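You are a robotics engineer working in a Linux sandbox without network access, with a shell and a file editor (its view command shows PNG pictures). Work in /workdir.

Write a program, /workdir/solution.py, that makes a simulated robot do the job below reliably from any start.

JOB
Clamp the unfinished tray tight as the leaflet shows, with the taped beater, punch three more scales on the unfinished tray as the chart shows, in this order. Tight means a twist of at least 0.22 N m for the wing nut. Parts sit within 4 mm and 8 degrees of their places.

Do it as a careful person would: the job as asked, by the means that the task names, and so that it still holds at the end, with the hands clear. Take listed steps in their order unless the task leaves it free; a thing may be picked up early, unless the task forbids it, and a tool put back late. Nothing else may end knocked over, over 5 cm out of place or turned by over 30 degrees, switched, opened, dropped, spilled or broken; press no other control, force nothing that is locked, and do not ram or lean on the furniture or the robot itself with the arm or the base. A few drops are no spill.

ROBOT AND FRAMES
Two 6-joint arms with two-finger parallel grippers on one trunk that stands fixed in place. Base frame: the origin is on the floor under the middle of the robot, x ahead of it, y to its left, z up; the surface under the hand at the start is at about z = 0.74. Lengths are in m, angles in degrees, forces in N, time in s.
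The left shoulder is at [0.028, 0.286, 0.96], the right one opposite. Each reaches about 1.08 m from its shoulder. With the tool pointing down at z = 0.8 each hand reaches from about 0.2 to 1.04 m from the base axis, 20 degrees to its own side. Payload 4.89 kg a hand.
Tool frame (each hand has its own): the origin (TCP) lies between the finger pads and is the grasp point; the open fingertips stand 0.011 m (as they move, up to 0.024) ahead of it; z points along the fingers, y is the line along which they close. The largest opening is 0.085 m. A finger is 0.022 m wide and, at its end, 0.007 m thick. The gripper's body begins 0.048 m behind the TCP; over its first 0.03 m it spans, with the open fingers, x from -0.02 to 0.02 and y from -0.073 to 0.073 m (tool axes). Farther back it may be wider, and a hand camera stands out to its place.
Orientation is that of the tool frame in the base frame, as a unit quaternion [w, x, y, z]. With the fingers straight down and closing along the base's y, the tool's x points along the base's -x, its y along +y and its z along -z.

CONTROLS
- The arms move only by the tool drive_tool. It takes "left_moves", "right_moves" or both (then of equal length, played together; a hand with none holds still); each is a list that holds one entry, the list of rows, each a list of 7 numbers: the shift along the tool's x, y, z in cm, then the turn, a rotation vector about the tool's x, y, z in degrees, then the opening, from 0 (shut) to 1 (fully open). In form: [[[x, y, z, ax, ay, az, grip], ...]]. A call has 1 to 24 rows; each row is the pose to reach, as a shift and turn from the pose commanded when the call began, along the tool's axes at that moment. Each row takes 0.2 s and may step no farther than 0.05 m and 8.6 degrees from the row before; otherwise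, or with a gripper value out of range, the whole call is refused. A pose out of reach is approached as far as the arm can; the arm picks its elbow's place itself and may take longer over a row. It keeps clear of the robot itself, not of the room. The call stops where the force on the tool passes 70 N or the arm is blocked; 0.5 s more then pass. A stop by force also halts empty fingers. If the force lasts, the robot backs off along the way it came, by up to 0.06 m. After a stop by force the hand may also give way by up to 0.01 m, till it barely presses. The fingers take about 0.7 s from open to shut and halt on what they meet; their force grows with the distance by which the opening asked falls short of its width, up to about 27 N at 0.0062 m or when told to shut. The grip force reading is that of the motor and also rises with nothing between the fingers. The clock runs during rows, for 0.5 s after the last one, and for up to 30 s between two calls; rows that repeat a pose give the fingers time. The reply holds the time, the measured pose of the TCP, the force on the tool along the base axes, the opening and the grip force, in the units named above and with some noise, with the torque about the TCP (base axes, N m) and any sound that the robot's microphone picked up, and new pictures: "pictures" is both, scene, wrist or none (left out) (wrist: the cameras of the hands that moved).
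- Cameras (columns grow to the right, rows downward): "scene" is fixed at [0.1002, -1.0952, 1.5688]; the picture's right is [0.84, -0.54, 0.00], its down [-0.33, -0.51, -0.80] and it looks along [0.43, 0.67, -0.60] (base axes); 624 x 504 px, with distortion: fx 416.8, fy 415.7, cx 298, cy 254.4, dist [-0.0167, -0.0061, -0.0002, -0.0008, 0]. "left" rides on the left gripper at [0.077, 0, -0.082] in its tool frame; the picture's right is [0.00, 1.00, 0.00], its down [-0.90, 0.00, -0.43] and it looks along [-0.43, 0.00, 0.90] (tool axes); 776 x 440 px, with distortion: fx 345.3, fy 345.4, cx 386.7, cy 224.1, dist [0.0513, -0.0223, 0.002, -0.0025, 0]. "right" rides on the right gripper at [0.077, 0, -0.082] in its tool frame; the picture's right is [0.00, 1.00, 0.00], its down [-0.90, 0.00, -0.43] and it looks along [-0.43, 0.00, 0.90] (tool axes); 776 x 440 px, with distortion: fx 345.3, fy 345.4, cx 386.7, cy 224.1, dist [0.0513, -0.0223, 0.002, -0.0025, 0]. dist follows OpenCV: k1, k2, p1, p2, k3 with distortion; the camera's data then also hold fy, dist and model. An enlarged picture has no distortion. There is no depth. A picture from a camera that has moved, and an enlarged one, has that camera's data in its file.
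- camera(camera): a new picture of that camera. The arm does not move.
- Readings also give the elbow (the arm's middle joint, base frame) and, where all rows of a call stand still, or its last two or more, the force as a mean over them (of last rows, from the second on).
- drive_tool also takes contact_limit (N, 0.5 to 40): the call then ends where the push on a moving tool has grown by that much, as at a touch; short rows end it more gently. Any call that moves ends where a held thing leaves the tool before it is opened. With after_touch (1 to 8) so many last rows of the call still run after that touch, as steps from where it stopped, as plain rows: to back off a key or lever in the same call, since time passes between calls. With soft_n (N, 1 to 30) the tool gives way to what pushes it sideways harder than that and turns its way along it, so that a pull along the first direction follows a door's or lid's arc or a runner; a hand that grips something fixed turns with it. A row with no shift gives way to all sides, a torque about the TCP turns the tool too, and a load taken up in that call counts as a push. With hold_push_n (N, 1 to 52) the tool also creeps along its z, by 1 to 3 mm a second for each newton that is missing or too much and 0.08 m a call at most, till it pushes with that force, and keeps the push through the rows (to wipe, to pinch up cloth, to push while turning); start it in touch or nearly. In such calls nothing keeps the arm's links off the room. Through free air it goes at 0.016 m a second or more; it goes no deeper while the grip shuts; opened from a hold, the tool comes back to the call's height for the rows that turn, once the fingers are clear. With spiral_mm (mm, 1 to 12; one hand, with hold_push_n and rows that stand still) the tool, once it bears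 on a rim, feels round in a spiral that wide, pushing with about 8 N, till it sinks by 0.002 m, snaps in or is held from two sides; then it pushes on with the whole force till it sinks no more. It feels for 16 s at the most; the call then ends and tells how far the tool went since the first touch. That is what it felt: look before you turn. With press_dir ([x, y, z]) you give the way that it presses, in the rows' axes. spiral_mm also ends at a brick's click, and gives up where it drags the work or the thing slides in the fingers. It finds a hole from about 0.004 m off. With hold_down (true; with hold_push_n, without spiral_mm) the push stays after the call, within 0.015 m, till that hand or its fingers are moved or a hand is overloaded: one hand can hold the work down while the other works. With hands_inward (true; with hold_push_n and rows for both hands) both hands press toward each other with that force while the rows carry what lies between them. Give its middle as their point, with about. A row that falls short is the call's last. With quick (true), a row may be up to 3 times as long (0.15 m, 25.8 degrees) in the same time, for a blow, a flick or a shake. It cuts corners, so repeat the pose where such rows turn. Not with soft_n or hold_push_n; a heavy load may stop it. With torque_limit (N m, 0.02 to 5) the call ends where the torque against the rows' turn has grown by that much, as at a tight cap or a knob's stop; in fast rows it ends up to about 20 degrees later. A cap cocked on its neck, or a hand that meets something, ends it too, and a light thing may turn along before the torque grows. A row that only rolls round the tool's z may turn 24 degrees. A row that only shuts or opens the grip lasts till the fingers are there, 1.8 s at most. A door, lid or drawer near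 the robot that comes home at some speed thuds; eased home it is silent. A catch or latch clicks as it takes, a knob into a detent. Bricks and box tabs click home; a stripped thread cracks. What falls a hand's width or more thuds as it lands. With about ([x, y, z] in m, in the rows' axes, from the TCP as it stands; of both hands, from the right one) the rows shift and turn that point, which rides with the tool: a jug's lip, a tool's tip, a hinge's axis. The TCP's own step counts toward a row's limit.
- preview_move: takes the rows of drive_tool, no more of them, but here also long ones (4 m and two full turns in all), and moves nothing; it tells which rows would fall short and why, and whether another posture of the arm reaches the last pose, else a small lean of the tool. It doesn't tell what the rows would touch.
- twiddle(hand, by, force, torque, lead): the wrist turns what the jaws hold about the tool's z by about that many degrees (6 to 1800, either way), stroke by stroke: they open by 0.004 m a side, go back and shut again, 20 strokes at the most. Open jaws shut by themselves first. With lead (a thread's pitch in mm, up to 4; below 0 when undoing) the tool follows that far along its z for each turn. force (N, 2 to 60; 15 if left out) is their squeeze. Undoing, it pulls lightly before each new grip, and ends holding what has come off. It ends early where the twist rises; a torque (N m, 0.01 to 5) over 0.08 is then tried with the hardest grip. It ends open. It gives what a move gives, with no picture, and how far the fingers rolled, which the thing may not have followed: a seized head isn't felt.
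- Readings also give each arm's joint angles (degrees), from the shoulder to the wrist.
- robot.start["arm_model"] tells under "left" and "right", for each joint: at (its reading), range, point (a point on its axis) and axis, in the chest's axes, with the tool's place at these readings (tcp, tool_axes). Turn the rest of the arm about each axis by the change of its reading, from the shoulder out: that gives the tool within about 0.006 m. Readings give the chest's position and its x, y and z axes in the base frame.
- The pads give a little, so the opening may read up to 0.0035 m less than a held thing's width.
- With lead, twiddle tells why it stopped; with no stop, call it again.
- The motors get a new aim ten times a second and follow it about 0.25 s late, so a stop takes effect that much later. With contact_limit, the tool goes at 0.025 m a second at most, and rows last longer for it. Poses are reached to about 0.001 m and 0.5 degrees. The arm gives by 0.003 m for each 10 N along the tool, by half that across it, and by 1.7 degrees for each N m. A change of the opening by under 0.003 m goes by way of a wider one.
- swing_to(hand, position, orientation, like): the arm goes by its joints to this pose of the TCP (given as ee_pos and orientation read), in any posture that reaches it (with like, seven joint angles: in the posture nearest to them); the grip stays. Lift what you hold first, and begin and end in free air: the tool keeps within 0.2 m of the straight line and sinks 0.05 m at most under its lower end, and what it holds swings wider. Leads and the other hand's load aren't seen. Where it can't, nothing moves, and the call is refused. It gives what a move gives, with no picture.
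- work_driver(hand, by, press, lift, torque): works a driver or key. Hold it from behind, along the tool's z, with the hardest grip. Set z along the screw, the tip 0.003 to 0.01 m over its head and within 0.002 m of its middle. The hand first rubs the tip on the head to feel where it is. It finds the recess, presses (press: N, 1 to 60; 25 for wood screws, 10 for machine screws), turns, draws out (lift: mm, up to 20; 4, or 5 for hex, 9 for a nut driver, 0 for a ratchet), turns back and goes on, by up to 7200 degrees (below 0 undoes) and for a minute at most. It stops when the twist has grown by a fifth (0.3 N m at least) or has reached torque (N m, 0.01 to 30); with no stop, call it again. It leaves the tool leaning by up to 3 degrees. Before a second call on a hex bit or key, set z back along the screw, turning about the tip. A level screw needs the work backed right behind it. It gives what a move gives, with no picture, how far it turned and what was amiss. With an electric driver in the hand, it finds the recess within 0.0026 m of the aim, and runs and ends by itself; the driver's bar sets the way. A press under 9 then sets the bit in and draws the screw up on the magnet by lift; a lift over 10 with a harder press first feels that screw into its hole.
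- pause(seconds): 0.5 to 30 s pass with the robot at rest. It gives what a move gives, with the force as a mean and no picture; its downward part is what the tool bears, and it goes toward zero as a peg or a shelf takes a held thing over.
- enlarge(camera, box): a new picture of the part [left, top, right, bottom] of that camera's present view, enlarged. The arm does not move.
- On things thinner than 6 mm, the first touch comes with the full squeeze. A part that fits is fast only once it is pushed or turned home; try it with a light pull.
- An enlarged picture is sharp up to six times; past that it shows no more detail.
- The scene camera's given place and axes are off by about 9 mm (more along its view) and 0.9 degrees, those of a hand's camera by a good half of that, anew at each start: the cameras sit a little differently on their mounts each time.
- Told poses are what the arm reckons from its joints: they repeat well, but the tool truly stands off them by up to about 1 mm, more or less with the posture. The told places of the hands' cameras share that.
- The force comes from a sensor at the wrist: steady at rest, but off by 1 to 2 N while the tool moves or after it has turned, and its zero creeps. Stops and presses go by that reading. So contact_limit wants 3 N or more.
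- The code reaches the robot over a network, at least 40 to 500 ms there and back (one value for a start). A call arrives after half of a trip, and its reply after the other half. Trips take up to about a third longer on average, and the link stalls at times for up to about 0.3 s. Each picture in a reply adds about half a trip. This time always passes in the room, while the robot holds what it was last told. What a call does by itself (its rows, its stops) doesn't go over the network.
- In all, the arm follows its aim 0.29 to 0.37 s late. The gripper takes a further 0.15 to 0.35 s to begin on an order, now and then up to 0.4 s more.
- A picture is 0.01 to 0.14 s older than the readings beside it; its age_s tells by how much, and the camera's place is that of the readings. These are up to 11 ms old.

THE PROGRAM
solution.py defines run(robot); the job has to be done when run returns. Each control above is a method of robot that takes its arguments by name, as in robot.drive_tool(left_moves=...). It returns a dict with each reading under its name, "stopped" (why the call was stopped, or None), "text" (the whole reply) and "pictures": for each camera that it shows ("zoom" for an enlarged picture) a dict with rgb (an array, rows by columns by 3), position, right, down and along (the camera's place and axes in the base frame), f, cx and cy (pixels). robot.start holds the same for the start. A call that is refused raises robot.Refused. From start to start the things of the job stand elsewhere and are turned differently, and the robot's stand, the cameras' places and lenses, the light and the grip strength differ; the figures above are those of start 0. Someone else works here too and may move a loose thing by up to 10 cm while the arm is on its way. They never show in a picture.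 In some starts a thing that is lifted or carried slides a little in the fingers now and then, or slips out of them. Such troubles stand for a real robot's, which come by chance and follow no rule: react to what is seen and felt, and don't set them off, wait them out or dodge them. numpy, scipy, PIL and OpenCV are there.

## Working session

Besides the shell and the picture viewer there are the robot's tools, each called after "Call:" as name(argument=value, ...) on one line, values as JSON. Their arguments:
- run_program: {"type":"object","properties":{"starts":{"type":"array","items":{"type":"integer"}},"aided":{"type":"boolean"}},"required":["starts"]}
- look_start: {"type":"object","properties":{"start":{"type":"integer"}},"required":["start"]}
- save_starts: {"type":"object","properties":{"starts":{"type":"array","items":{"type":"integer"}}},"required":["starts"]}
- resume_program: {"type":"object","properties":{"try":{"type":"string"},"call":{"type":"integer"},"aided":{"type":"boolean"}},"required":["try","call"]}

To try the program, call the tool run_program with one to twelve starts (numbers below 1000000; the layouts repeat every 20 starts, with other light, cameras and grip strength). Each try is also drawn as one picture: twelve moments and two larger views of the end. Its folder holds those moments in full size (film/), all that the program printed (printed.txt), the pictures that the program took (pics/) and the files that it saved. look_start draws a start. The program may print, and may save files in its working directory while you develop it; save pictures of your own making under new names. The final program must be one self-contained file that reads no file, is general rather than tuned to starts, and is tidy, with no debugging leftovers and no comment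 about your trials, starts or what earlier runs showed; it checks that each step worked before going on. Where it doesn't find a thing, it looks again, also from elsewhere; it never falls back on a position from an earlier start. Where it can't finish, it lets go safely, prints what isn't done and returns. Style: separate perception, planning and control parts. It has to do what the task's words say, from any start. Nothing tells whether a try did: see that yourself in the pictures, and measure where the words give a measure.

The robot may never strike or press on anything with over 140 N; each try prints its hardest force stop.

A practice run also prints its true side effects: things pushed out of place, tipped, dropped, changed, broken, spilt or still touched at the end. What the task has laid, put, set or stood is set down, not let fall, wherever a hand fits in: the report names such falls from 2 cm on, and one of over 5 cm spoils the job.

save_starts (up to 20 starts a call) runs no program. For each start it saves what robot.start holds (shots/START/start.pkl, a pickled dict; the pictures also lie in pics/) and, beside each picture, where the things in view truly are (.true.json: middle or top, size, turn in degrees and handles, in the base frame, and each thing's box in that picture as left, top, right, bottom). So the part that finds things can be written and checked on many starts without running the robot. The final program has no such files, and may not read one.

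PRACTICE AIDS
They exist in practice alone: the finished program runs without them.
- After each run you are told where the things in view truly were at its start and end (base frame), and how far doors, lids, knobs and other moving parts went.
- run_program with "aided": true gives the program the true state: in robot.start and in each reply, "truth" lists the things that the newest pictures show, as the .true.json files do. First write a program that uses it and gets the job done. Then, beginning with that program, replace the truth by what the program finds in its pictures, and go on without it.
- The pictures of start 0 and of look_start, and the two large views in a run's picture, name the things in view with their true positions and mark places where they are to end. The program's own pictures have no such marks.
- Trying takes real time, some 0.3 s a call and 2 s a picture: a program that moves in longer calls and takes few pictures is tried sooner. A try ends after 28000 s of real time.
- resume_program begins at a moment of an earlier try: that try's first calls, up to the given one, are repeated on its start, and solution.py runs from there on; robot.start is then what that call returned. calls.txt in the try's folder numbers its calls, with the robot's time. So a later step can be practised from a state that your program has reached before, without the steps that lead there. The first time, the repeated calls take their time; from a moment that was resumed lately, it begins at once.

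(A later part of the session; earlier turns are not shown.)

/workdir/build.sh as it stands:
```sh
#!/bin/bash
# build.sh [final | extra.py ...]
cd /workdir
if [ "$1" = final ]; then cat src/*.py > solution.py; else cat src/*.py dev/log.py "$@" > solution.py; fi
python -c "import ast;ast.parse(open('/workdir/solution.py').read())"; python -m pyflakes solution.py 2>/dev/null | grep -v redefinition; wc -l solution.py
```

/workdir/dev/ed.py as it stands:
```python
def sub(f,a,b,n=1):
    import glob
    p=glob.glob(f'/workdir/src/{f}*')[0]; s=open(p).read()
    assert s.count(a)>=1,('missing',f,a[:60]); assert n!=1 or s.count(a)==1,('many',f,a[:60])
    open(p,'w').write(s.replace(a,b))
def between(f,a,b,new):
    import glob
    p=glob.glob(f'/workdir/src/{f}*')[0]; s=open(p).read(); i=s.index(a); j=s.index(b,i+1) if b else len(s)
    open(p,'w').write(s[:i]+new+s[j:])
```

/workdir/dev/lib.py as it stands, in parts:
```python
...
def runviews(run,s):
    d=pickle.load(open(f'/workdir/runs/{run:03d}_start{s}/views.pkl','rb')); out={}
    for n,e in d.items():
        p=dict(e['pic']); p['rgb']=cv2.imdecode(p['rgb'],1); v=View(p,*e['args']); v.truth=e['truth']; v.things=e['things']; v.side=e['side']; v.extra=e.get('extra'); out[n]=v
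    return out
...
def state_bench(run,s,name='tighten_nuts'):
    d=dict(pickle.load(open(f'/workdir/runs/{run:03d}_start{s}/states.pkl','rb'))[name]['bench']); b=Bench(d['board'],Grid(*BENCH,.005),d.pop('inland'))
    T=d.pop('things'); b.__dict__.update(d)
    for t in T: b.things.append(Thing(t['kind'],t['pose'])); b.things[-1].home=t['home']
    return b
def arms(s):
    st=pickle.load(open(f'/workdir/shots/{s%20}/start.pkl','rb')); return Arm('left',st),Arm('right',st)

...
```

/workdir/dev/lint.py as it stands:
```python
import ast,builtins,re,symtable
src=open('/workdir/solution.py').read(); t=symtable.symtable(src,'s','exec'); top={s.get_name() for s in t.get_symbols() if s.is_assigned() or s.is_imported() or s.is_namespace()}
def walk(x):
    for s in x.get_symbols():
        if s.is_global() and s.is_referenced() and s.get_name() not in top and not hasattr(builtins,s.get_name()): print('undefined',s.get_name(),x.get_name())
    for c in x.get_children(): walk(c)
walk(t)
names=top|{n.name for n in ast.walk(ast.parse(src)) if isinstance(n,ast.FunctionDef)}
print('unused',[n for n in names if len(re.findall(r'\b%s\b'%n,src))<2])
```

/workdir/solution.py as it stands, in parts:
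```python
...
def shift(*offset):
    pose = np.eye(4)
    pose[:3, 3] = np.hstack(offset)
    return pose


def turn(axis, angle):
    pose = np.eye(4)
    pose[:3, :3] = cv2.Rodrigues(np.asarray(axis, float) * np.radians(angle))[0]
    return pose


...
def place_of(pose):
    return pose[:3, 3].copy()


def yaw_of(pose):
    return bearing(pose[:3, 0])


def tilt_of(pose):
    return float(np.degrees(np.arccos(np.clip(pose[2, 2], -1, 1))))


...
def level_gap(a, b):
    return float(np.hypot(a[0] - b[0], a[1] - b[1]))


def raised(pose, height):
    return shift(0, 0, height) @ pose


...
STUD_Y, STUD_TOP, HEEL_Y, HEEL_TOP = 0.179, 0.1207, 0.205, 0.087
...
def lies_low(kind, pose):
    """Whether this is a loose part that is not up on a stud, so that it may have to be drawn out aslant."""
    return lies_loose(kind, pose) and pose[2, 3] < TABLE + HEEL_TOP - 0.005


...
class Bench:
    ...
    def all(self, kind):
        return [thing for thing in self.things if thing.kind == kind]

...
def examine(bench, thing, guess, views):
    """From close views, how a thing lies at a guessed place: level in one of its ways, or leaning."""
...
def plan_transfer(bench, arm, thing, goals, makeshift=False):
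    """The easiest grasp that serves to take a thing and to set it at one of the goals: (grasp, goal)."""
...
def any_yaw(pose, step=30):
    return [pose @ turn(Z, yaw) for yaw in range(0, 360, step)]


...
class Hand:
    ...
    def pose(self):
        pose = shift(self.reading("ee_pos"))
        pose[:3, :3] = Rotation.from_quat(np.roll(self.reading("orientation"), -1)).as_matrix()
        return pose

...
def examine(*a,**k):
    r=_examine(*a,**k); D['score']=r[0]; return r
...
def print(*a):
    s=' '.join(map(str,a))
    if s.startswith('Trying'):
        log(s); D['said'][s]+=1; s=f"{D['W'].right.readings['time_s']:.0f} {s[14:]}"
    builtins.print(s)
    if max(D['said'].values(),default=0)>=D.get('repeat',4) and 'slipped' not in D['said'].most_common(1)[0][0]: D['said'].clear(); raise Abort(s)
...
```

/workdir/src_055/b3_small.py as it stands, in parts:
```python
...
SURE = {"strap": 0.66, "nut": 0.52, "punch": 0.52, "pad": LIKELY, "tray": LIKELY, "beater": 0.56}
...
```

```bash
cd /workdir; for s in 3 9; do echo "=== $s"; awk '$1>370' runs/056_start$s/log.txt | grep -v "touch False\|checkpoint" | cut -c1-170 | head -70; done; for s in 4 5 14 12 3; do echo "=== $s"; grep -B4 -A1 "left the tool" runs/056_start$s/log.txt | cut -c1-170; done
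```

```text
=== 3
 371.5    call 150 ['contact_limit'] stopped in row 4 (right hand): the force on the tool changed by as much as was asked; the commanded pose now l 
 372.9   touch True left [ 0.4  0.1 20.6] F [0.1 0.1 0.7]
 387.0  cands 158 0.84(489.8,-525.7,739.5 y-176.7 t1.2) 0.83(489.8,-525.7,739.5 y-176.7 t1.2) 0.74(489.8,-525.7,739.5 y-176.7 t1.1)
 414.0  inspect 165 strap 0.91 (490.1,-525.6,740.0 y3.3 t0.0) no truth 
 414.0 search 165 strap (490.1,-525.6,740.0 y3.3 t0.0) no truth 
 423.4  confirm 167 strap 0.96 (490.5,-525.9,740.0 y3.3 t0.0) no truth 
 429.8 take 170 strap (490.3,-525.7,767.2 y-176.6 t179.6) w 0.024 cost 0 
 437.3  load 174 strap slid [-0.2  0.1 -0. ] 0.0 no truth
 439.3    call 176 ['contact_limit'] stopped in row 20 (right hand): the force on the tool changed by as much as was asked; the commanded pose now  
 443.9   touch True left [-0.1  0.4  6.7] F [-0.1  0.6 -0.3]
 447.0  confirm 179 strap 0.68 (555.2,-357.6,827.0 y-89.6 t0.0) no truth 
 447.0 put 179 (554.6,-359.0,827.0 y-90.1 t0.0) 
 447.0 straps 447.0
 454.0  confirm 182 nut 0.88 (396.3,-91.8,740.0 y-94.2 t0.0) no truth 
 460.6 take 185 nut (394.1,-91.0,767.4 y175.6 t159.8) w 0.0451 cost 0 
 467.5  load 189 nut slid [-2.4  0.7  6.6] 3.1 no truth
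 468.9    call 191 ['contact_limit'] stopped in row 8 (right hand): the force on the tool changed by as much as was asked; the commanded pose now l 
 471.3   touch True left [ 0.3  0.  19.7] F [-0.9  0.   0.5]
 471.3    call 192 ['hold_push_n', 'spiral_mm', 'press_dir'] stopped in row 2 (right hand): it sank and bears again, or is held from two sides; the commanded pose is now 
 475.6    call 193 ['contact_limit'] stopped in row 4 (right hand): the force on the tool changed by as much as was asked; the commanded pose now l 
 477.0   touch True left [0.  0.  5.1] F [0.2 0.  0.1]
 480.0  confirm 196 nut 0.90 (554.7,-1.6,845.5 y-60.1 t0.0) no truth 
 480.0 put 196 (554.9,-1.5,845.5 y-60.1 t0.0) 
 480.0 Trying again: forced.
 488.8  confirm 199 nut 0.88 (555.0,-1.2,845.5 y-60.4 t0.0) no truth 
 495.3 take 202 nut (554.7,-1.6,873.6 y-150.3 t179.8) w 0.0451 cost 0 
 501.5  load 205 nut slid [ 1.1 -0.2  0. ] 0.0 no truth
 503.4    call 207 ['contact_limit'] stopped in row 6 (right hand): the force on the tool changed by as much as was asked; the commanded pose now l 
 505.2   touch True left [ 0.  -0.1  9.8] F [-0.1 -0.1  0.3]
 508.4  confirm 210 nut 0.94 (791.6,-200.0,740.0 y-90.1 t0.0) no truth 
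 508.4 put 210 (790.0,-200.0,740.0 y-90.0 t0.0) 
 521.4  confirm 212 strap 0.68 (554.8,-357.8,827.0 y-89.7 t0.0) no truth 
 527.8 take 215 strap (554.9,-358.2,853.3 y90.0 t179.5) w 0.024 cost 0 
 533.7  load 218 strap slid [-0.4  0.2 -0. ] 0.0 no truth
 535.6    call 220 ['contact_limit'] stopped in row 6 (right hand): the force on the tool changed by as much as was asked; the commanded pose now l 
 537.4   touch True left [ 0.4 -0.2  9.7] F [0.7 0.2 0.8]
 540.4  confirm 223 strap 0.97 (460.6,-620.3,740.0 y-45.1 t0.0) no truth 
 540.4 put 223 (460.0,-620.0,740.0 y-45.0 t0.0) 
 553.3  confirm 226 strap 0.67 (555.4,-2.4,827.0 y-90.2 t0.0) no truth 
 559.2 take 229 strap (554.7,-2.3,854.6 y-90.3 t179.6) w 0.024 cost 0 
 559.2    call 230 [] stopped in row 9 (right hand): the held thing left the tool; the commanded pose is now the measured one 
 563.2 put 231 (790.0,-350.0,740.0 y180.0 t0.0) !the strap slipped out of the fingers
 563.2 Trying again: the strap slipped out of the fingers.
 581.2  cands 240 0.64(665.5,-217.2,821.9 y-99.9 t53.3) 0.63(555.1,-2.3,826.2 y91.7 t3.4) 0.61(555.1,-2.3,826.1 y-88.3 t3.5)
 617.9  inspect 247 strap 0.38 LOST no truth 
 636.3  inspect 254 strap 0.66 LOST no truth 
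 650.2  cands 259
 671.0  cands 265
 701.9  cands 271 0.64(554.7,-1.7,826.0 y91.8 t2.8) 0.61(554.7,-1.7,826.0 y91.8 t2.8)
 745.6  cands 279
 769.4  cands 286 0.62(554.2,-2.0,826.0 y91.3 t2.8) 0.60(615.9,-69.7,797.9 y150.2 t89.2)
 799.6  inspect 293 strap 0.48 LOST no truth 
 807.9 search 294 strap (578.1,-35.5,855.9 y-106.8 t0.3) no truth 
 807.9 ABORT
 807.9 end calls 294 cpu 220
=== 9
 372.6  load 144 nut slid [-0.1 -0.2  0. ] 0.0 no truth
 375.1    call 146 ['contact_limit'] stopped in row 12 (right hand): the force on the tool changed by as much as was asked; the commanded pose now  
 378.3   touch True left [-0.2  0.7  7.8] F [0.4 0.  0.8]
 381.9  confirm 149 nut 0.91 (555.3,48.9,845.5 y120.0 t0.0) no truth 
 381.9 put 149 (555.1,48.7,845.5 y120.0 t0.0) 
 381.9 Trying again: forced.
 391.8  confirm 152 nut 0.92 (555.4,49.0,845.5 y120.0 t0.0) no truth 
 399.4 take 155 nut (555.0,48.8,873.9 y-150.0 t179.7) w 0.0452 cost 0 
 407.0  load 158 nut slid [-0.1 -0.  -0. ] 0.0 no truth
 409.5    call 160 ['contact_limit'] stopped in row 7 (right hand): the force on the tool changed by as much as was asked; the commanded pose now l 
 411.7   touch True left [-0.2  0.1  8.1] F [ 0.1 -0.1  0.5]
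 415.4  confirm 163 nut 0.93 (729.9,-319.6,740.0 y90.4 t0.0) no truth 
 415.4 put 163 (730.0,-320.0,740.0 y90.0 t0.0) 
 425.6  confirm 165 strap 0.72 (554.8,-308.2,827.0 y89.8 t0.0) no truth 
 432.5 take 168 strap (554.8,-307.7,853.6 y89.7 t179.6) w 0.0242 cost 0 
 439.7  load 171 strap slid [ 0.1 -0.2  0. ] 0.0 no truth
 442.1    call 173 ['contact_limit'] stopped in row 6 (right hand): the force on the tool changed by as much as was asked; the commanded pose now l 
 444.2   touch True left [ 0.1 -0.4  9.1] F [-0.3 -0.1 -0.2]
 447.8  confirm 176 strap 0.97 (490.9,-651.2,740.0 y135.1 t0.0) no truth 
 447.8 put 176 (490.0,-650.0,740.0 y135.0 t0.0) 
 461.9  confirm 179 strap 0.72 (555.2,49.9,827.0 y90.2 t0.0) no truth 
 468.9 take 182 strap (555.2,50.0,853.4 y-89.8 t179.5) w 0.0242 cost 0 
 475.5  load 185 strap slid [ 1.6 -0.4 -0. ] 0.0 no truth
 478.0    call 187 ['contact_limit'] stopped in row 7 (right hand): the force on the tool changed by as much as was asked; the commanded pose now l 
 480.1   touch True left [0.4 0.1 9.5] F [0.3 0.  0.6]
 483.7  confirm 190 strap 0.97 (790.8,-79.5,740.0 y44.9 t0.0) no truth 
 483.7 put 190 (790.0,-80.0,740.0 y45.0 t0.0) 
 492.8  confirm 193 tray 1.19 (555.0,-130.7,784.0 y-91.3 t0.0) no truth 
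 499.7 take 196 tray (510.6,1.9,811.8 y-161.0 t122.8) w 0.0062 cost 0 
 512.6    call 201 ['contact_limit'] stopped in row 9 (right hand): the force on the tool changed by as much as was asked; the commanded pose now l 
 515.0   touch True left [0.  0.7 4.6] F [ 0.1 -0.1 -2.6]
 529.6  inspect 208 tray 1.30 (668.9,-833.1,740.0 y-91.0 t0.0) no truth 
 529.6 put 208 (670.0,-830.0,740.0 y-90.0 t0.0) 
 545.2  cands 214 0.57(605.8,-264.4,769.6 y-37.4 t11.8) 0.50(598.8,-262.4,776.9 y170.0 t47.0) 0.49(616.2,-269.7,766.9 y-34.4 t32.8)
 577.6  inspect 221 nut 0.84 (605.4,-265.1,770.0 y149.9 t0.0) no truth 
 577.6 search 221 nut (605.4,-265.1,770.0 y149.9 t0.0) no truth 
 589.2  confirm 223 nut 0.90 (605.3,-264.4,770.0 y150.0 t0.0) no truth 
 596.7 take 226 nut (605.3,-264.3,797.6 y-120.2 t179.9) w 0.0452 cost 0 
 603.7  load 229 nut slid [-0.1 -0.1  0. ] 0.0 no truth
 606.1    call 231 ['contact_limit'] stopped in row 7 (right hand): the force on the tool changed by as much as was asked; the commanded pose now l 
 608.3   touch True left [-0.2  0.   8. ] F [0.5 0.  1.2]
 611.9  confirm 234 nut 0.92 (610.5,-469.8,740.0 y90.0 t0.0) no truth 
 611.9 put 234 (610.0,-470.0,740.0 y90.0 t0.0) 
 619.0  confirm 237 tray 1.05 (668.9,-833.1,740.0 y-91.0 t0.0) no truth 
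 626.7 take 240 tray (624.2,-701.3,769.0 y-161.2 t122.7) w 0.0062 cost 0 
 644.9    call 246 ['contact_limit'] stopped in row 17 (right hand): the force on the tool changed by as much as was asked; the commanded pose now  
 649.0   touch True left [0.  0.3 3.2] F [-0.2 -0.2 -2.6]
 663.7  inspect 253 tray 1.18 (555.4,-133.8,784.0 y-90.8 t0.0) no truth 
 663.7 put 253 (555.1,-130.1,784.0 y-90.0 t0.0) 
 696.2  inspect 265 tray 1.21 (555.6,-131.5,784.0 y-91.0 t0.0) no truth 
 702.1  confirm 267 strap 0.97 (790.9,-79.7,740.0 y44.9 t0.0) no truth 
 709.7 take 270 strap (790.7,-79.8,766.6 y-135.1 t179.5) w 0.0242 cost 0 
 715.9  load 273 strap slid [ 0.4  0.  -0. ] 0.0 no truth
 718.3    call 275 ['contact_limit'] stopped in row 20 (right hand): the force on the tool changed by as much as was asked; the commanded pose now  
 723.1   touch True left [0.7 0.5 7.1] F [0.1 0.  0.2]
 726.7  confirm 278 strap 0.72 (555.1,49.6,827.0 y90.2 t0.0) no truth 
 726.7 put 278 (555.1,48.7,827.0 y90.0 t0.0) 
 735.5  confirm 281 strap 0.97 (491.0,-651.1,740.0 y135.1 t0.0) no truth 
 743.0 take 284 strap (490.5,-651.7,766.7 y135.1 t179.8) w 0.0242 cost 0 
 749.8  load 287 strap slid [ 0.3 -1.   0. ] 0.0 no truth
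 752.2    call 289 ['contact_limit'] stopped in row 20 (right hand): the force on the tool changed by as much as was asked; the commanded pose now  
 757.0   touch True left [ 0.3 -0.3  6.9] F [-0.3  0.1 -0.1]
 760.5  confirm 292 strap 0.74 (556.1,-308.0,827.0 y89.7 t0.0) no truth 
 760.5 put 292 (555.1,-308.9,827.0 y90.0 t0.0) 
 768.4  confirm 295 nut 0.93 (730.1,-319.6,740.0 y90.4 t0.0) no truth 
 776.1 take 298 nut (729.8,-319.8,768.2 y-179.5 t179.8) w 0.0452 cost 0 
 784.3  load 302 nut slid [ 0.2 -0.4  0. ] 0.0 no truth
 786.7    call 304 ['contact_limit'] stopped in row 12 (right hand): the force on the tool changed by as much as was asked; the commanded pose now  
 789.9   touch True left [-0.6  0.6  7.7] F [ 0.9  0.  -0.1]
 793.4  confirm 307 nut 0.92 (555.2,49.0,845.5 y120.0 t0.0) no truth 
=== 4
 121.2 put 46 (454.1,-181.0,770.0 y-0.1 t0.0) 
 131.7  confirm 49 strap 0.95 (305.7,-179.8,740.0 y103.5 t0.0) no truth 
 136.3   touch False left [ 0.1  0.2 -0.5] F [-0.1  0.6  0.2]
 137.7 take 52 strap (304.8,-175.3,768.5 y-76.4 t150.3) w 0.024 cost 2 
 137.7    call 53 [] stopped in row 5 (right hand): the held thing left the tool; the commanded pose is now the measured one 
 141.6 EXC Traceback (most recent call last):
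=== 5
 142.5 put 61 (460.0,-620.0,740.0 y135.0 t0.0) 
 148.4  confirm 63 strap 0.97 (349.3,-345.6,740.0 y92.3 t0.0) no truth 
 152.7   touch False left [-0.1 -0.1 -0.8] F [-0.1  0.1 -0.2]
 154.7 take 66 strap (349.1,-345.5,759.3 y-177.7 t179.8) w 0.066 cost 5 
 154.7    call 67 [] stopped in row 9 (right hand): the held thing left the tool; the commanded pose is now the measured one 
 159.3 put 68 (356.0,-170.1,740.0 y90.0 t0.0) !the strap slipped out of the fingers
=== 14
 641.5 put 275 (455.3,-358.8,827.0 y-90.0 t0.0) 
 647.6  confirm 278 nut 0.93 (700.1,-259.3,740.0 y89.9 t0.0) no truth 
 651.9   touch False left [-0.4  0.  -0.1] F [-0.1  0.  -0.3]
 654.0 take 281 nut (699.7,-259.3,767.9 y180.0 t179.8) w 0.0452 cost 0 
 654.0    call 282 [] stopped in row 17 (right hand): the held thing left the tool; the commanded pose is now the measured one ['heard: thud']
 659.4 put 283 (455.2,-0.8,845.5 y120.0 t0.0) !the nut slipped out of the fingers
=== 12
 127.8 put 46 (555.7,-80.2,770.0 y-0.0 t0.0) 
 138.2  confirm 48 nut 0.93 (407.4,24.2,740.0 y83.8 t0.0) no truth 
 143.4   touch False left [-0.1 -0.1 -0.3] F [-0.4  0.   0. ]
 145.8 take 51 nut (407.2,24.2,767.7 y173.8 t179.8) w 0.0452 cost 0 
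 145.8    call 52 [] stopped in row 10 (right hand): the held thing left the tool; the commanded pose is now the measured one 
 150.6 put 53 (520.0,-380.0,740.0 y90.0 t0.0) !the nut slipped out of the fingers
--
 487.7 search 170 strap (604.7,-414.4,740.0 y-70.7 t0.0) no truth 
 497.1  confirm 172 strap 0.97 (604.1,-413.6,740.0 y-70.7 t0.0) no truth 
 502.4   touch False left [ 0.1 -0.5  0.1] F [0.1 0.  0.4]
 504.6 take 175 strap (604.2,-414.2,766.6 y-70.4 t179.9) w 0.0239 cost 0 
 504.6    call 176 [] stopped in row 8 (right hand): the held thing left the tool; the commanded pose is now the measured one 
 508.9 put 177 (555.8,99.0,827.0 y-90.0 t0.0) !the strap slipped out of the fingers
--
 730.0   touch False left [ 0.3  0.7 -0.5] F [-0.1  0.2 -0.1]
 732.1 take 266 beater (645.4,211.8,763.7 y-179.3 t179.6) w 0.0467 cost 0 
 741.9  load 270 beater slid [-0.2 -0.2 -0.3] 0.0 no truth
 741.9 beater good True
 741.9    call 271 [] stopped in row 7 (right hand): the held thing left the tool; the commanded pose is now the measured one 
 746.6 put 272 (664.3,210.1,740.0 y0.7 t0.0) !the beater slipped out of the fingers
=== 3
 269.3 put 115 (554.9,-1.5,827.0 y-90.1 t0.0) 
 276.8  confirm 118 strap 0.96 (495.6,-479.5,740.0 y-160.3 t0.0) no truth 
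 281.3   touch False left [ 0.4  0.9 -0.6] F [-0.2  0.   0. ]
 283.4 take 121 strap (496.1,-478.6,766.0 y-160.2 t179.4) w 0.024 cost 0 
 283.4    call 122 [] stopped in row 10 (right hand): the held thing left the tool; the commanded pose is now the measured one 
 287.6 put 123 (554.6,-359.0,827.0 y-90.1 t0.0) !the strap slipped out of the fingers
--
 540.4 put 223 (460.0,-620.0,740.0 y-45.0 t0.0) 
 553.3  confirm 226 strap 0.67 (555.4,-2.4,827.0 y-90.2 t0.0) no truth 
 557.7   touch False left [-0.5  0.1  0.9] F [ 0.   0.1 -0.2]
 559.2 take 229 strap (554.7,-2.3,854.6 y-90.3 t179.6) w 0.024 cost 0 
 559.2    call 230 [] stopped in row 9 (right hand): the held thing left the tool; the commanded pose is now the measured one 
 563.2 put 231 (790.0,-350.0,740.0 y180.0 t0.0) !the strap slipped out of the fingers
```

View /workdir/runs/056_start3/film.png

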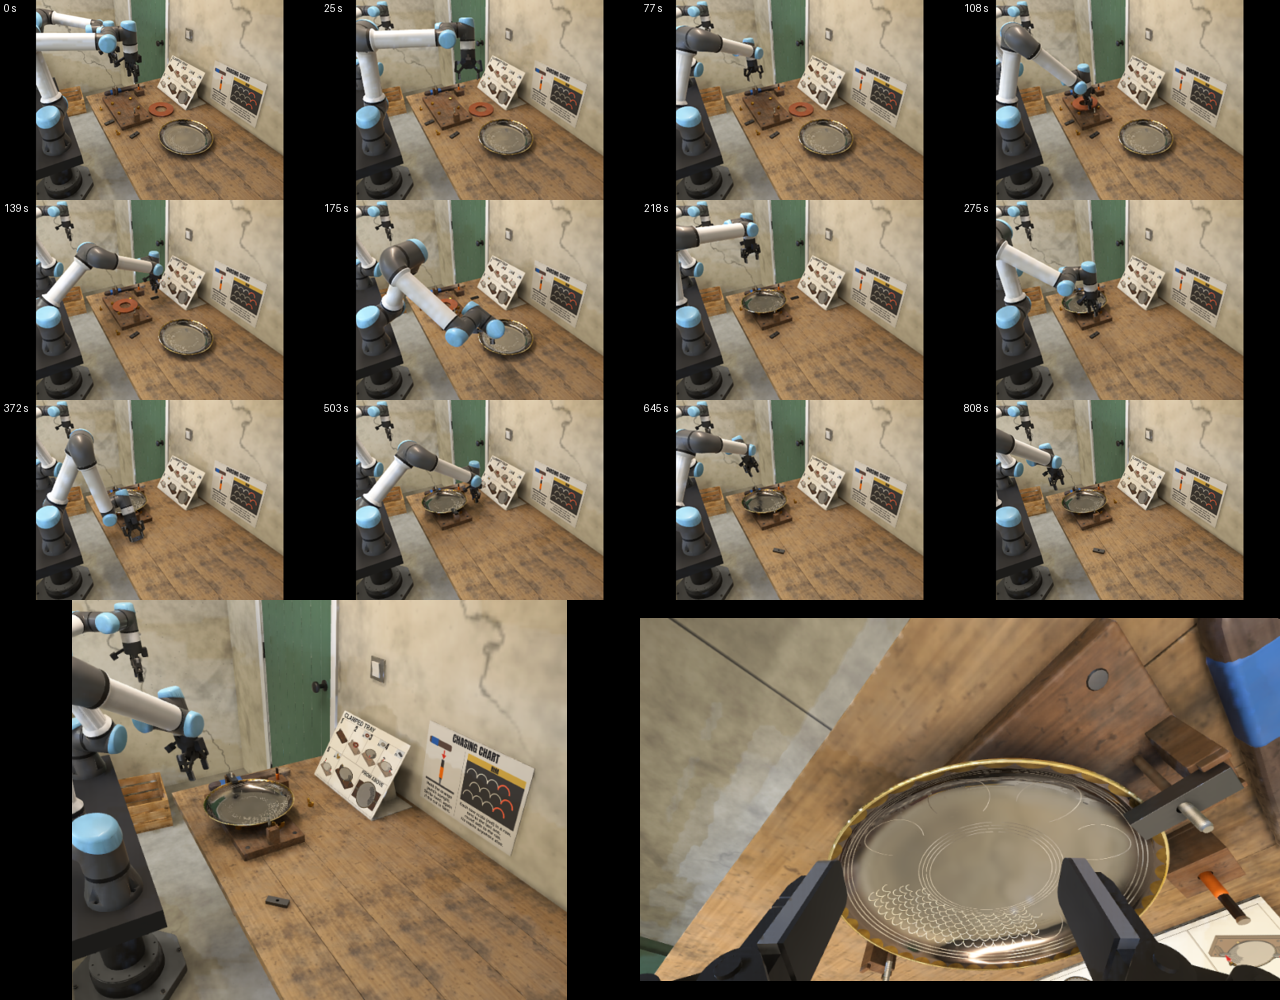

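```bash
cd /workdir; grep -n "SURE\|LIKELY" src/*.py; sed -n 60,178p src/b5_read.py
```

```text
src/b3_small.py:5:UNSEEN, LIKELY = 0.42, 0.45
src/b3_small.py:6:SURE = {"strap": 0.66, "nut": 0.52, "punch": 0.52, "pad": LIKELY, "tray": LIKELY, "beater": 0.56}
src/b3_small.py:108:    return [entry for entry in ranked(found) if entry[0] > SURE[kind] - 0.06]
src/d1_skills.py:115:        thing.lost = score < SURE[thing.kind]
src/d1_skills.py:137:        if score < LIKELY:
            mount @ screw(np.r_[far * Z, nudge]) @ shift(-far * Z))


def sleeve_shows(pose, view):
    """How clearly the sleeve of a punch that stands in its hole shows there, however it leans."""
    facing = shift(place_of(pose)) @ turn(Z, bearing(place_of(view.pose) - place_of(pose)))
    sleeve = moved(facing, box((0.006,), (-0.003, 0, 0.003), (0.044, 0.052, 0.060)))
    return float(sample(view.colour("orange"), view.project(sleeve + ring(0.001, 0, 6)[:, None])).mean(1).max())


def refit(kind, pose, views, freedom=LEVEL):
    """A thing's exact pose near the believed one, and how well it fits there."""
    if kind == "tray":
        return fit_tray(pose, views, freedom)
    if is_standing(kind, pose):
        return min(sleeve_shows(pose, view) for view in views), pose
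    pose = fit(SHAPES[kind], pose, views, COARSE + FINE, freedom * NO_SPIN if kind in ROUND else freedom)
    if kind == "beater":
        weight = max(view.shows(moved(pose, TAPE)) for view in views) ** 2 / 2
        scores = likeness(SHAPES["tape"], pose, views), contrast(SHAPES[kind], pose, views)
        return np.dot(scores, (weight, 1 - weight)), pose
    return likeness(SHAPES[kind], pose, views), pose


def lookalikes(kind, pose):
    """This pose and those that its colours hardly tell from it: the beater turned or rolled about its tape."""
    if kind != "beater":
        return [pose]
    flat = pose @ shift(TAPE.mean(0)) @ turn(X, -90 * is_on_edge(kind, pose))
    return [flat @ turn(Z, yaw) @ turn(X, roll) @ shift(-TAPE.mean(0)) for roll in (0, 90) for yaw in (0, 180)]


def landmark(kind, pose):
    """The point by which a thing is looked for."""
    return middle_of("tape" if kind == "beater" else kind, pose)


def find_tape(bench, views, region):
    """The place in this region at which the most of a blue patch shows in all the views."""
    places = np.vstack([Grid(*region, 0.006).points(TABLE + height) for height in np.arange(0.015, 0.2, 0.008)])
    hits, seen = 0.0, 0.5
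    for view in views:
        pixels, width = view.project(places), 0.02 / view.pixel_size(places.mean((0, 1)))
        hits = hits + np.sqrt(sample(blur(view.colour("blue") * view.clear, width), pixels))
        seen = seen + sample(view.clear, pixels) / 2 + 0.5
    places = places.reshape(-1, 3)
    return places[((hits / seen).ravel() * (bench.gaps(places, bench.all("beater")) > 0)).argmax()]


def find_beater(bench, beater, views, region):
    """How the beater lies or leans with its tape in this region: (score, pose)."""
    tape, freedom, place = SHAPES["tape"], FREE * NO_ROLL, shift(find_tape(bench, views, region))
    pivots = [place @ turn(Z, yaw) for yaw in range(0, 180, 20)]
    poses = [fit(tape, pivot @ shift(-TAPE.mean(0)), views, (0.02, *COARSE), freedom, pivot) for pivot in pivots]
    score, pose = ranked((likeness(tape, one, views), one) for one in poses)[0]
    if score < 0.15:
        return 0.0, pose
    for _ in range(2):
        score, pose = ranked(refit("beater", one, views, freedom) for one in lookalikes("beater", pose))[0]
    level = refit("beater", at_rest(bench, beater, pose), views)
    return level if level[0] > score - 0.03 else (score, pose)


def recheck(bench, thing, view):
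    """The same from a hand close over it. One that leans far sees too flatly to measure anew."""
    kind, pose = thing.kind, thing.pose
    if kind == "tray":
        return 1.6 * settle_tray(pose, [view])[0], pose
    if lies_loose(kind, pose):
        views = masked_views(bench, thing, [view], bench.over_tray(thing.middle()))
        poses = [fit(SHAPES[kind], pose, views, reaches) for reaches in (SHARP, COARSE + FINE)]
        score, seen = ranked(zip(np.add(crispness(kind, poses, views), (0.04, 0)), poses))[0]
    else:
        score, seen = refit(kind, pose, [view])
    return score, pose if tilt_of(view.pose) < 125 and is_near(seen, pose, 0.005, 10) else seen


def examine(bench, thing, guess, views):
    """From close views, how a thing lies at a guessed place: level in one of its ways, or leaning."""
    kind, middle, size = thing.kind, landmark(thing.kind, guess), max(BULKS[thing.kind]) + 0.04
    if not views:
        return 0.0, guess
    if is_standing(kind, guess):
        return refit(kind, guess, views)
    if kind in SMALL:
        return locate_small(bench, thing, middle, views)
    if kind == "beater":
        return find_beater(bench, thing, views, (middle - 0.1, middle + 0.1))
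    starts = [guess] + [pose for _, pose in candidates(bench, thing, views, (middle - 0.04, middle + 0.04))[:1]]
    level = ranked(refit(kind, start, views) for start in starts)[0]
    leaning = refit(kind, fit(SHAPES[kind], level[1], views, (size / 5, size / 8), FREE), views, FREE)
    rise = middle_of(kind, leaning[1])[2] - middle_of(kind, level[1])[2]
    return leaning if leaning[0] > level[0] + 0.03 and abs(rise) > 0.002 else level


def refit_held(kind, pose, view):
    """A held thing's pose. It can slide along the pads and turn between them; a wide one also sags."""
    if kind == "beater":
        return locate_beater(pose, view)
    if kind == "punch":
        score, seen = locate_held_punch(pose, view)
        return pose @ shift(Z * place_of(inverse(pose) @ seen)) if score > 0.3 else None
    shape = SHAPES[kind]
    sag = np.array([0, 0, 0, 0.05 * (kind == "pad"), 0, 0])
    poses = [fit(shape, pose, [view], FINE, np.array([0.001, 0.001, 0, 0, 0, 0])),
             fit(shape, pose, [view], COARSE + FINE, BETWEEN_PADS + sag, view.tool)]
    if kind in SMALL:
        kept, slid = crispness(kind, poses, [view])
    else:
        kept, slid = (likeness(shape, one, [view]) for one in poses)
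    return poses[int(slid > kept + 0.05)]


def wing_pose(pose, view):
    """The pose of a nut on its stud, however its wings stand, and how well it fits."""
    spin = np.array([0.001, 0.001, 0, 0, 0, 0.5])
    return ranked(refit("nut", pose @ turn(Z, yaw), [view], spin) for yaw in range(0, 180, 30))[0]
```

```bash
cd /workdir/dev; export OMP_NUM_THREADS=1; python - <<'E'
from ed import *
sub('b5','def refit_held','''def is_found(bench, kind, score, pose):
    """Whether this score tells that the thing is there. A stud that passes through a strap hides some of it."""
    on_stud = kind == "strap" and min(level_gap(place_of(pose), place_of(stud)) for stud in bench.studs) < 0.004
    return score >= SURE[kind] - 0.08 * on_stud


def refit_held''')
sub('d1','thing.lost = score < SURE[thing.kind]','thing.lost = not is_found(self.bench, thing.kind, score, pose)')
E
grep -n -A16 "^def masked_views" ../src/b3_small.py
cat > t66.py <<'E'
from lib import *
V=runviews(56,3); b=state_bench(56,3,'search240'); th=max(b.all('strap'),key=lambda t:t.pose[1,3]); th.lost=True
vs=[V[n] for n in V if 247<n<=254]
g=shift(.5551,-.0023,.8262)@turn(Z,91.7); s,p=examine(b,th,g,vs); print(len(vs),s,place_of(p),yaw_of(p),tilt_of(p),is_found(b,'strap',s,p),lies_low('strap',p))
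L,R=arms(3); th.pose=p; th.lost=False; seat=shift(place_of(b.studs[0]))@turn(Z,90)
pl=plan_transfer(b,R,th,any_yaw(raised(seat,HEEL_TOP-STUD_TOP),180)); print(pl and tilt_of(p@pl[0].pose))
other=min(b.all('strap'),key=lambda t:t.pose[1,3]); other.lost=True; s,p=examine(b,other,g,vs); print('other',s,place_of(p))
E
timeout 80 python t66.py; cd ..; ./build.sh final; python dev/lint.py; awk 'length>115' solution.py; diff -r src_055 src | grep '^>' | wc -l
```

```text
69:def masked_views(bench, thing, views, over_tray):
70-    """The views less the known things that are like this one, and less the tray or just its rim."""
71-    masked, tray = [copy.copy(view) for view in views], bench.one("tray")
72-    for view, whole in zip(masked, views):
73-        view.clear = np.ones_like(whole.clear)
74-        if not tray.lost:
75-            view.hide(tray.pose, [lathe((TRAY_RADIUS, TRAY_TOP), (0.125, 0.018), count=72)], 0.001)
76-        if over_tray:
77-            fill_hull(view.clear, view.project(moved(tray.pose, on_tray(ring(0.148, 0, 72)))), 1)
78-        for other in bench.all(thing.kind):
79-            if other is not thing and not other.lost:
80-                view.hide(other.pose, [corners for corners, _ in SHAPES[other.kind].solids], 0.002)
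81-        view.clear *= whole.clear
82-    return masked
83-
84-
85-def resting_places(bench, thing, places):
3 0.6598066912757026 [ 0.5539 -0.0021  0.8263] 91.48738656263801 0.23477421626146946 True False
179.8007298023672
other 0.4497706323199802 [ 0.5354 -0.0078  0.8454]
2776 solution.py
unused ['run']
80
```

Call:
run_program(starts=[312,313,314,315,316,317,318,319,320,321,322,323])

```text
start 312: the program ran to its end; ended at 1371 s after 553 calls; force stops 0; side effects: none; picture: runs/057_start312/film.png
truly, at the start (base frame, m): ring pad middle [0.794, -0.092, 0.747], turned -71.0 degrees; unfinished tray middle [0.866, -0.556, 0.761], turned -145.0 degrees; clamp strap middle [0.409, -0.212, 0.746], turned 165.0 degrees; clamp strap middle [0.407, -0.107, 0.746], turned 129.0 degrees; wing nut middle [0.406, 0.024, 0.753], turned 84.0 degrees; wing nut middle [0.391, -0.301, 0.753], turned -14.0 degrees; taped beater middle [0.663, 0.21, 0.755], turned 1.0 degrees; orange punch middle [0.739, 0.08, 0.796], turned 0.0 degrees
truly, at the end (base frame, m): ring pad middle [0.556, -0.08, 0.777], turned -68.0 degrees; unfinished tray middle [0.556, -0.08, 0.805], turned -90.0 degrees; clamp strap middle [0.556, 0.1, 0.832], turned -90.0 degrees; clamp strap middle [0.554, -0.258, 0.832], turned -91.0 degrees; wing nut middle [0.555, 0.099, 0.851], turned 85.0 degrees; wing nut middle [0.555, -0.259, 0.851], turned -128.0 degrees; taped beater middle [0.664, 0.211, 0.755], turned 1.0 degrees
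Trying again: the strap slipped out of the fingers.
The wing nuts are tight, at 0.50 and 0.45 N m.
The tray is clamped and three scales are punched.

start 313: the program ran to its end; ended at 1124 s after 526 calls; force stops 0; side effects: none; picture: runs/057_start313/film.png
truly, at the start (base frame, m): ring pad middle [0.698, -0.252, 0.747], turned 85.0 degrees; unfinished tray middle [0.758, -0.577, 0.761], turned -81.0 degrees; clamp strap middle [0.283, -0.02, 0.746], turned 38.0 degrees; clamp strap middle [0.307, -0.371, 0.746], turned 32.0 degrees; wing nut middle [0.295, 0.118, 0.753], turned 107.0 degrees; wing nut middle [0.43, -0.437, 0.753], turned 95.0 degrees; taped beater middle [0.43, 0.19, 0.755], turned 178.0 degrees; orange punch middle [0.639, 0.03, 0.796], turned 0.0 degrees
truly, at the end (base frame, m): ring pad middle [0.455, -0.13, 0.777], turned 87.0 degrees; unfinished tray middle [0.455, -0.13, 0.805], turned -90.0 degrees; clamp strap middle [0.454, 0.049, 0.832], turned 90.0 degrees; clamp strap middle [0.455, -0.31, 0.832], turned 90.0 degrees; wing nut middle [0.455, 0.049, 0.851], turned 84.0 degrees; wing nut middle [0.455, -0.309, 0.851], turned 53.0 degrees; taped beater middle [0.431, 0.189, 0.755], turned 178.0 degrees
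The wing nuts are tight, at 0.51 and 0.47 N m.
The tray is clamped and three scales are punched.

start 314: the program ran to its end; ended at 1165 s after 543 calls; force stops 0; side effects: none; picture: runs/057_start314/film.png
truly, at the start (base frame, m): ring pad middle [0.68, -0.271, 0.747], turned -95.0 degrees; unfinished tray middle [0.677, -0.66, 0.761], turned 170.0 degrees; clamp strap middle [0.291, -0.046, 0.746], turned -162.0 degrees; clamp strap middle [0.307, -0.41, 0.746], turned 107.0 degrees; wing nut middle [0.304, -0.218, 0.753], turned 148.0 degrees; wing nut middle [0.288, -0.32, 0.753], turned 14.0 degrees; taped beater middle [0.515, 0.104, 0.755], turned -7.0 degrees; orange punch middle [0.639, -0.02, 0.796], turned 0.0 degrees
truly, at the end (base frame, m): ring pad middle [0.456, -0.179, 0.777], turned -95.0 degrees; unfinished tray middle [0.455, -0.18, 0.805], turned -90.0 degrees; clamp strap middle [0.455, -0.001, 0.832], turned -90.0 degrees; clamp strap middle [0.456, -0.359, 0.832], turned 90.0 degrees; wing nut middle [0.455, -0.001, 0.851], turned 82.0 degrees; wing nut middle [0.455, -0.359, 0.851], turned 21.0 degrees; taped beater middle [0.516, 0.104, 0.755], turned -7.0 degrees
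Trying again: the nut slipped out of the fingers.
Trying again: the tray slipped out of the fingers.
The wing nuts are tight, at 0.47 and 0.43 N m.
The tray is clamped and three scales are punched.

start 315: the program ran to its end; ended at 1281 s after 590 calls; force stops 0; side effects: none; picture: runs/057_start315/film.png
truly, at the start (base frame, m): ring pad middle [0.724, -0.178, 0.747], turned -34.0 degrees; unfinished tray middle [0.606, -0.655, 0.761], turned 80.0 degrees; clamp strap middle [0.353, 0.012, 0.746], turned 111.0 degrees; clamp strap middle [0.366, -0.421, 0.746], turned -88.0 degrees; wing nut middle [0.34, -0.217, 0.753], turned 131.0 degrees; wing nut middle [0.346, -0.302, 0.753], turned 109.0 degrees; taped beater middle [0.535, 0.145, 0.755], turned 4.0 degrees; orange punch middle [0.689, 0.03, 0.796], turned 0.0 degrees
truly, at the end (base frame, m): ring pad middle [0.505, -0.13, 0.777], turned -33.0 degrees; unfinished tray middle [0.504, -0.13, 0.805], turned -90.0 degrees; clamp strap middle [0.505, 0.05, 0.832], turned 90.0 degrees; clamp strap middle [0.505, -0.308, 0.832], turned -90.0 degrees; wing nut middle [0.505, 0.049, 0.851], turned 88.0 degrees; wing nut middle [0.505, -0.309, 0.851], turned 50.0 degrees; taped beater middle [0.535, 0.165, 0.755], turned 4.0 degrees
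The wing nuts are tight, at 0.42 and 0.47 N m.
Trying again: the punch slipped out of the fingers.
The tray is clamped and three scales are punched.

start 316: the program ran to its end; ended at 1031 s after 449 calls; force stops 0; side effects: none; picture: runs/057_start316/film.png
truly, at the start (base frame, m): ring pad middle [0.692, -0.113, 0.747], turned -177.0 degrees; unfinished tray middle [0.774, -0.603, 0.761], turned 120.0 degrees; clamp strap middle [0.31, -0.085, 0.746], turned -94.0 degrees; clamp strap middle [0.422, -0.41, 0.746], turned 159.0 degrees; wing nut middle [0.289, -0.012, 0.753], turned -147.0 degrees; wing nut middle [0.496, -0.401, 0.753], turned -121.0 degrees; taped beater middle [0.444, 0.165, 0.755], turned -3.0 degrees; orange punch middle [0.639, 0.03, 0.796], turned 0.0 degrees
truly, at the end (base frame, m): ring pad middle [0.455, -0.131, 0.777], turned -178.0 degrees; unfinished tray middle [0.455, -0.129, 0.805], turned -94.0 degrees; clamp strap middle [0.456, 0.048, 0.832], turned -90.0 degrees; clamp strap middle [0.455, -0.308, 0.832], turned 90.0 degrees; wing nut middle [0.455, 0.049, 0.851], turned 110.0 degrees; wing nut middle [0.455, -0.309, 0.851], turned -125.0 degrees; taped beater middle [0.444, 0.166, 0.755], turned -3.0 degrees
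The wing nuts are tight, at 0.49 and 0.44 N m.
The tray is clamped and three scales are punched.

start 317: the program ran to its end; ended at 1205 s after 486 calls; force stops 0; side effects: none; picture: runs/057_start317/film.png
truly, at the start (base frame, m): ring pad middle [0.659, -0.17, 0.747], turned 76.0 degrees; unfinished tray middle [0.669, -0.603, 0.761], turned 179.0 degrees; clamp strap middle [0.289, -0.04, 0.746], turned -95.0 degrees; clamp strap middle [0.302, -0.15, 0.746], turned 137.0 degrees; wing nut middle [0.285, 0.049, 0.753], turned 34.0 degrees; wing nut middle [0.351, -0.382, 0.753], turned 60.0 degrees; taped beater middle [0.437, 0.153, 0.755], turned -166.0 degrees; orange punch middle [0.639, 0.03, 0.796], turned 0.0 degrees; clamping leaflet middle [0.903, -0.066, 0.873], turned -96.0 degrees
truly, at the end (base frame, m): ring pad middle [0.455, -0.131, 0.777], turned 76.0 degrees; unfinished tray middle [0.454, -0.13, 0.805], turned -89.0 degrees; clamp strap middle [0.456, 0.049, 0.832], turned -90.0 degrees; clamp strap middle [0.455, -0.309, 0.832], turned 90.0 degrees; wing nut middle [0.455, 0.049, 0.851], turned -65.0 degrees; wing nut middle [0.455, -0.309, 0.851], turned 55.0 degrees; taped beater middle [0.437, 0.153, 0.755], turned -167.0 degrees
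The wing nuts are tight, at 0.55 and 0.44 N m.
The tray is clamped and three scales are punched.

start 318: the program ran to its end; ended at 1247 s after 500 calls; force stops 0; side effects: none; picture: runs/057_start318/film.png
truly, at the start (base frame, m): ring pad middle [0.721, -0.067, 0.747], turned -32.0 degrees; unfinished tray middle [0.635, -0.498, 0.761], turned 79.0 degrees; clamp strap middle [0.334, 0.08, 0.746], turned -134.0 degrees; clamp strap middle [0.377, -0.367, 0.746], turned 129.0 degrees; wing nut middle [0.343, -0.141, 0.753], turned -134.0 degrees; wing nut middle [0.331, -0.197, 0.753], turned 5.0 degrees; taped beater middle [0.584, 0.199, 0.755], turned -2.0 degrees; orange punch middle [0.689, 0.08, 0.796], turned 0.0 degrees
truly, at the end (base frame, m): ring pad middle [0.505, -0.08, 0.777], turned -34.0 degrees; unfinished tray middle [0.505, -0.08, 0.805], turned -90.0 degrees; clamp strap middle [0.506, 0.098, 0.832], turned -90.0 degrees; clamp strap middle [0.506, -0.258, 0.832], turned 90.0 degrees; wing nut middle [0.505, 0.099, 0.851], turned -97.0 degrees; wing nut middle [0.505, -0.259, 0.851], turned 53.0 degrees; taped beater middle [0.586, 0.198, 0.755], turned -2.0 degrees
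truly, parts that move: light switch rocker turns from -7 (shut) to 7 (open) degrees: 7 at the start, 7 to 7 on the way, 7 at the end
Trying again: the fingers met something on their way to the pad.
The wing nuts are tight, at 0.46 and 0.44 N m.
The tray is clamped and three scales are punched.

start 319: the program ran to its end; ended at 1144 s after 465 calls; force stops 0; side effects: none; picture: runs/057_start319/film.png
truly, at the start (base frame, m): ring pad middle [0.681, -0.113, 0.747], turned 81.0 degrees; unfinished tray middle [0.662, -0.554, 0.761], turned -57.0 degrees; clamp strap middle [0.298, -0.11, 0.746], turned 13.0 degrees; clamp strap middle [0.3, -0.286, 0.746], turned -101.0 degrees; wing nut middle [0.309, -0.389, 0.753], turned 135.0 degrees; taped beater middle [0.529, 0.193, 0.755], turned 1.0 degrees; orange punch middle [0.639, 0.08, 0.796], turned 0.0 degrees
truly, at the end (base frame, m): ring pad middle [0.455, -0.08, 0.777], turned 81.0 degrees; unfinished tray middle [0.455, -0.08, 0.805], turned -90.0 degrees; clamp strap middle [0.455, 0.098, 0.832], turned 90.0 degrees; clamp strap middle [0.455, -0.26, 0.832], turned -90.0 degrees; wing nut middle [0.455, 0.099, 0.851], turned -63.0 degrees; wing nut middle [0.455, -0.259, 0.851], turned 82.0 degrees; taped beater middle [0.53, 0.193, 0.755], turned 1.0 degrees
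Trying again: the strap slipped out of the fingers.
The wing nuts are tight, at 0.42 and 0.43 N m.
The tray is clamped and three scales are punched.

start 320: the program ran to its end; ended at 1097 s after 496 calls; force stops 0; side effects: none; picture: runs/057_start320/film.png
truly, at the start (base frame, m): ring pad middle [0.689, -0.206, 0.747], turned -168.0 degrees; unfinished tray middle [0.706, -0.603, 0.761], turned 170.0 degrees; clamp strap middle [0.312, -0.109, 0.746], turned 55.0 degrees; clamp strap middle [0.43, -0.456, 0.746], turned -36.0 degrees; wing nut middle [0.288, -0.004, 0.753], turned -156.0 degrees; wing nut middle [0.29, -0.404, 0.753], turned -140.0 degrees; taped beater middle [0.53, 0.135, 0.755], turned -3.0 degrees; orange punch middle [0.639, 0.03, 0.796], turned 0.0 degrees
truly, at the end (base frame, m): ring pad middle [0.455, -0.129, 0.777], turned -166.0 degrees; unfinished tray middle [0.454, -0.13, 0.805], turned -90.0 degrees; clamp strap middle [0.456, 0.048, 0.832], turned 90.0 degrees; clamp strap middle [0.456, -0.31, 0.832], turned -90.0 degrees; wing nut middle [0.455, 0.049, 0.851], turned 112.0 degrees; wing nut middle [0.455, -0.309, 0.851], turned -157.0 degrees; taped beater middle [0.547, 0.144, 0.755], turned -3.0 degrees
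Trying again: the fingers did not close on the strap as they should.
The wing nuts are tight, at 0.48 and 0.46 N m.
The tray is clamped and three scales are punched.

start 321: the program ran to its end; ended at 442 s after 217 calls; force stops 0; side effects: none; picture: runs/057_start321/film.png
truly, at the start (base frame, m): ring pad middle [0.687, -0.352, 0.747], turned 176.0 degrees; unfinished tray middle [0.623, -0.68, 0.761], turned -95.0 degrees; clamp strap middle [0.303, -0.113, 0.746], turned -155.0 degrees; clamp strap middle [0.292, -0.262, 0.746], turned -82.0 degrees; wing nut middle [0.34, 0.051, 0.753], turned 64.0 degrees; wing nut middle [0.279, -0.402, 0.753], turned -172.0 degrees; taped beater middle [0.594, 0.044, 0.755], turned -16.0 degrees; orange punch middle [0.639, -0.07, 0.796], turned 0.0 degrees; clamping leaflet middle [0.909, -0.251, 0.873], turned -90.0 degrees
truly, at the end (base frame, m): ring pad middle [0.593, -0.319, 0.777], turned -176.0 degrees; unfinished tray middle [0.623, -0.68, 0.761], turned -95.0 degrees; clamp strap middle [0.303, -0.113, 0.746], turned -155.0 degrees; clamp strap middle [0.292, -0.262, 0.746], turned -82.0 degrees; wing nut middle [0.34, 0.051, 0.753], turned 64.0 degrees; wing nut middle [0.279, -0.402, 0.753], turned -172.0 degrees; taped beater middle [0.594, 0.044, 0.755], turned -16.0 degrees
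truly, parts that move: light switch rocker turns from -7 (shut) to 7 (open) degrees: 7 at the start, 7 to 7 on the way, 7 at the end
Trying again: the fingers met something on their way to the pad.
Trying again: the pad slipped out of the fingers.
Trying again: the pad is nowhere to be seen.
Giving up: the pad is nowhere to be seen.
Not done: lay the pad, lay the tray, lay the straps, start the wing nuts, tighten the wing nuts, punch the first scale, punch the second scale, punch the third scale, put the tools back, see that the tray still sits in its place.

start 322: the program ran to its end; ended at 1003 s after 475 calls; force stops 0; side effects: none; picture: runs/057_start322/film.png
truly, at the start (base frame, m): ring pad middle [0.737, -0.149, 0.747], turned -91.0 degrees; unfinished tray middle [0.557, -0.542, 0.761], turned 91.0 degrees; clamp strap middle [0.375, -0.044, 0.746], turned -86.0 degrees; clamp strap middle [0.332, -0.238, 0.746], turned 92.0 degrees; wing nut middle [0.321, 0.199, 0.753], turned -148.0 degrees; wing nut middle [0.505, -0.337, 0.753], turned -8.0 degrees; taped beater middle [0.54, 0.183, 0.755], turned 167.0 degrees; orange punch middle [0.689, 0.08, 0.796], turned 0.0 degrees
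truly, at the end (base frame, m): ring pad middle [0.504, -0.08, 0.777], turned -90.0 degrees; unfinished tray middle [0.506, -0.08, 0.805], turned -90.0 degrees; clamp strap middle [0.506, -0.258, 0.832], turned -90.0 degrees; clamp strap middle [0.506, 0.098, 0.832], turned 90.0 degrees; wing nut middle [0.505, 0.099, 0.851], turned 118.0 degrees; wing nut middle [0.505, -0.259, 0.851], turned -127.0 degrees; taped beater middle [0.558, 0.198, 0.755], turned 166.0 degrees
The wing nuts are tight, at 0.44 and 0.42 N m.
The tray is clamped and three scales are punched.

start 323: the program ran to its end; ended at 1087 s after 475 calls; force stops 0; side effects: none; picture: runs/057_start323/film.png
truly, at the start (base frame, m): ring pad middle [0.781, -0.31, 0.747], turned 35.0 degrees; unfinished tray middle [0.746, -0.667, 0.761], turned 164.0 degrees; clamp strap middle [0.496, -0.48, 0.746], turned 20.0 degrees; clamp strap middle [0.399, -0.279, 0.746], turned 11.0 degrees; wing nut middle [0.397, -0.091, 0.753], turned 86.0 degrees; wing nut middle [0.411, -0.418, 0.753], turned 104.0 degrees; taped beater middle [0.663, 0.094, 0.755], turned -4.0 degrees; orange punch middle [0.739, -0.02, 0.796], turned 0.0 degrees
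truly, at the end (base frame, m): ring pad middle [0.556, -0.18, 0.777], turned 39.0 degrees; unfinished tray middle [0.554, -0.179, 0.805], turned -91.0 degrees; clamp strap middle [0.556, -0.359, 0.832], turned 90.0 degrees; clamp strap middle [0.555, -0.002, 0.832], turned 90.0 degrees; wing nut middle [0.555, -0.001, 0.851], turned 84.0 degrees; wing nut middle [0.555, -0.359, 0.851], turned 51.0 degrees; taped beater middle [0.664, 0.095, 0.755], turned -4.0 degrees
The wing nuts are tight, at 0.45 and 0.44 N m.
The tray is clamped and three scales are punched.
```

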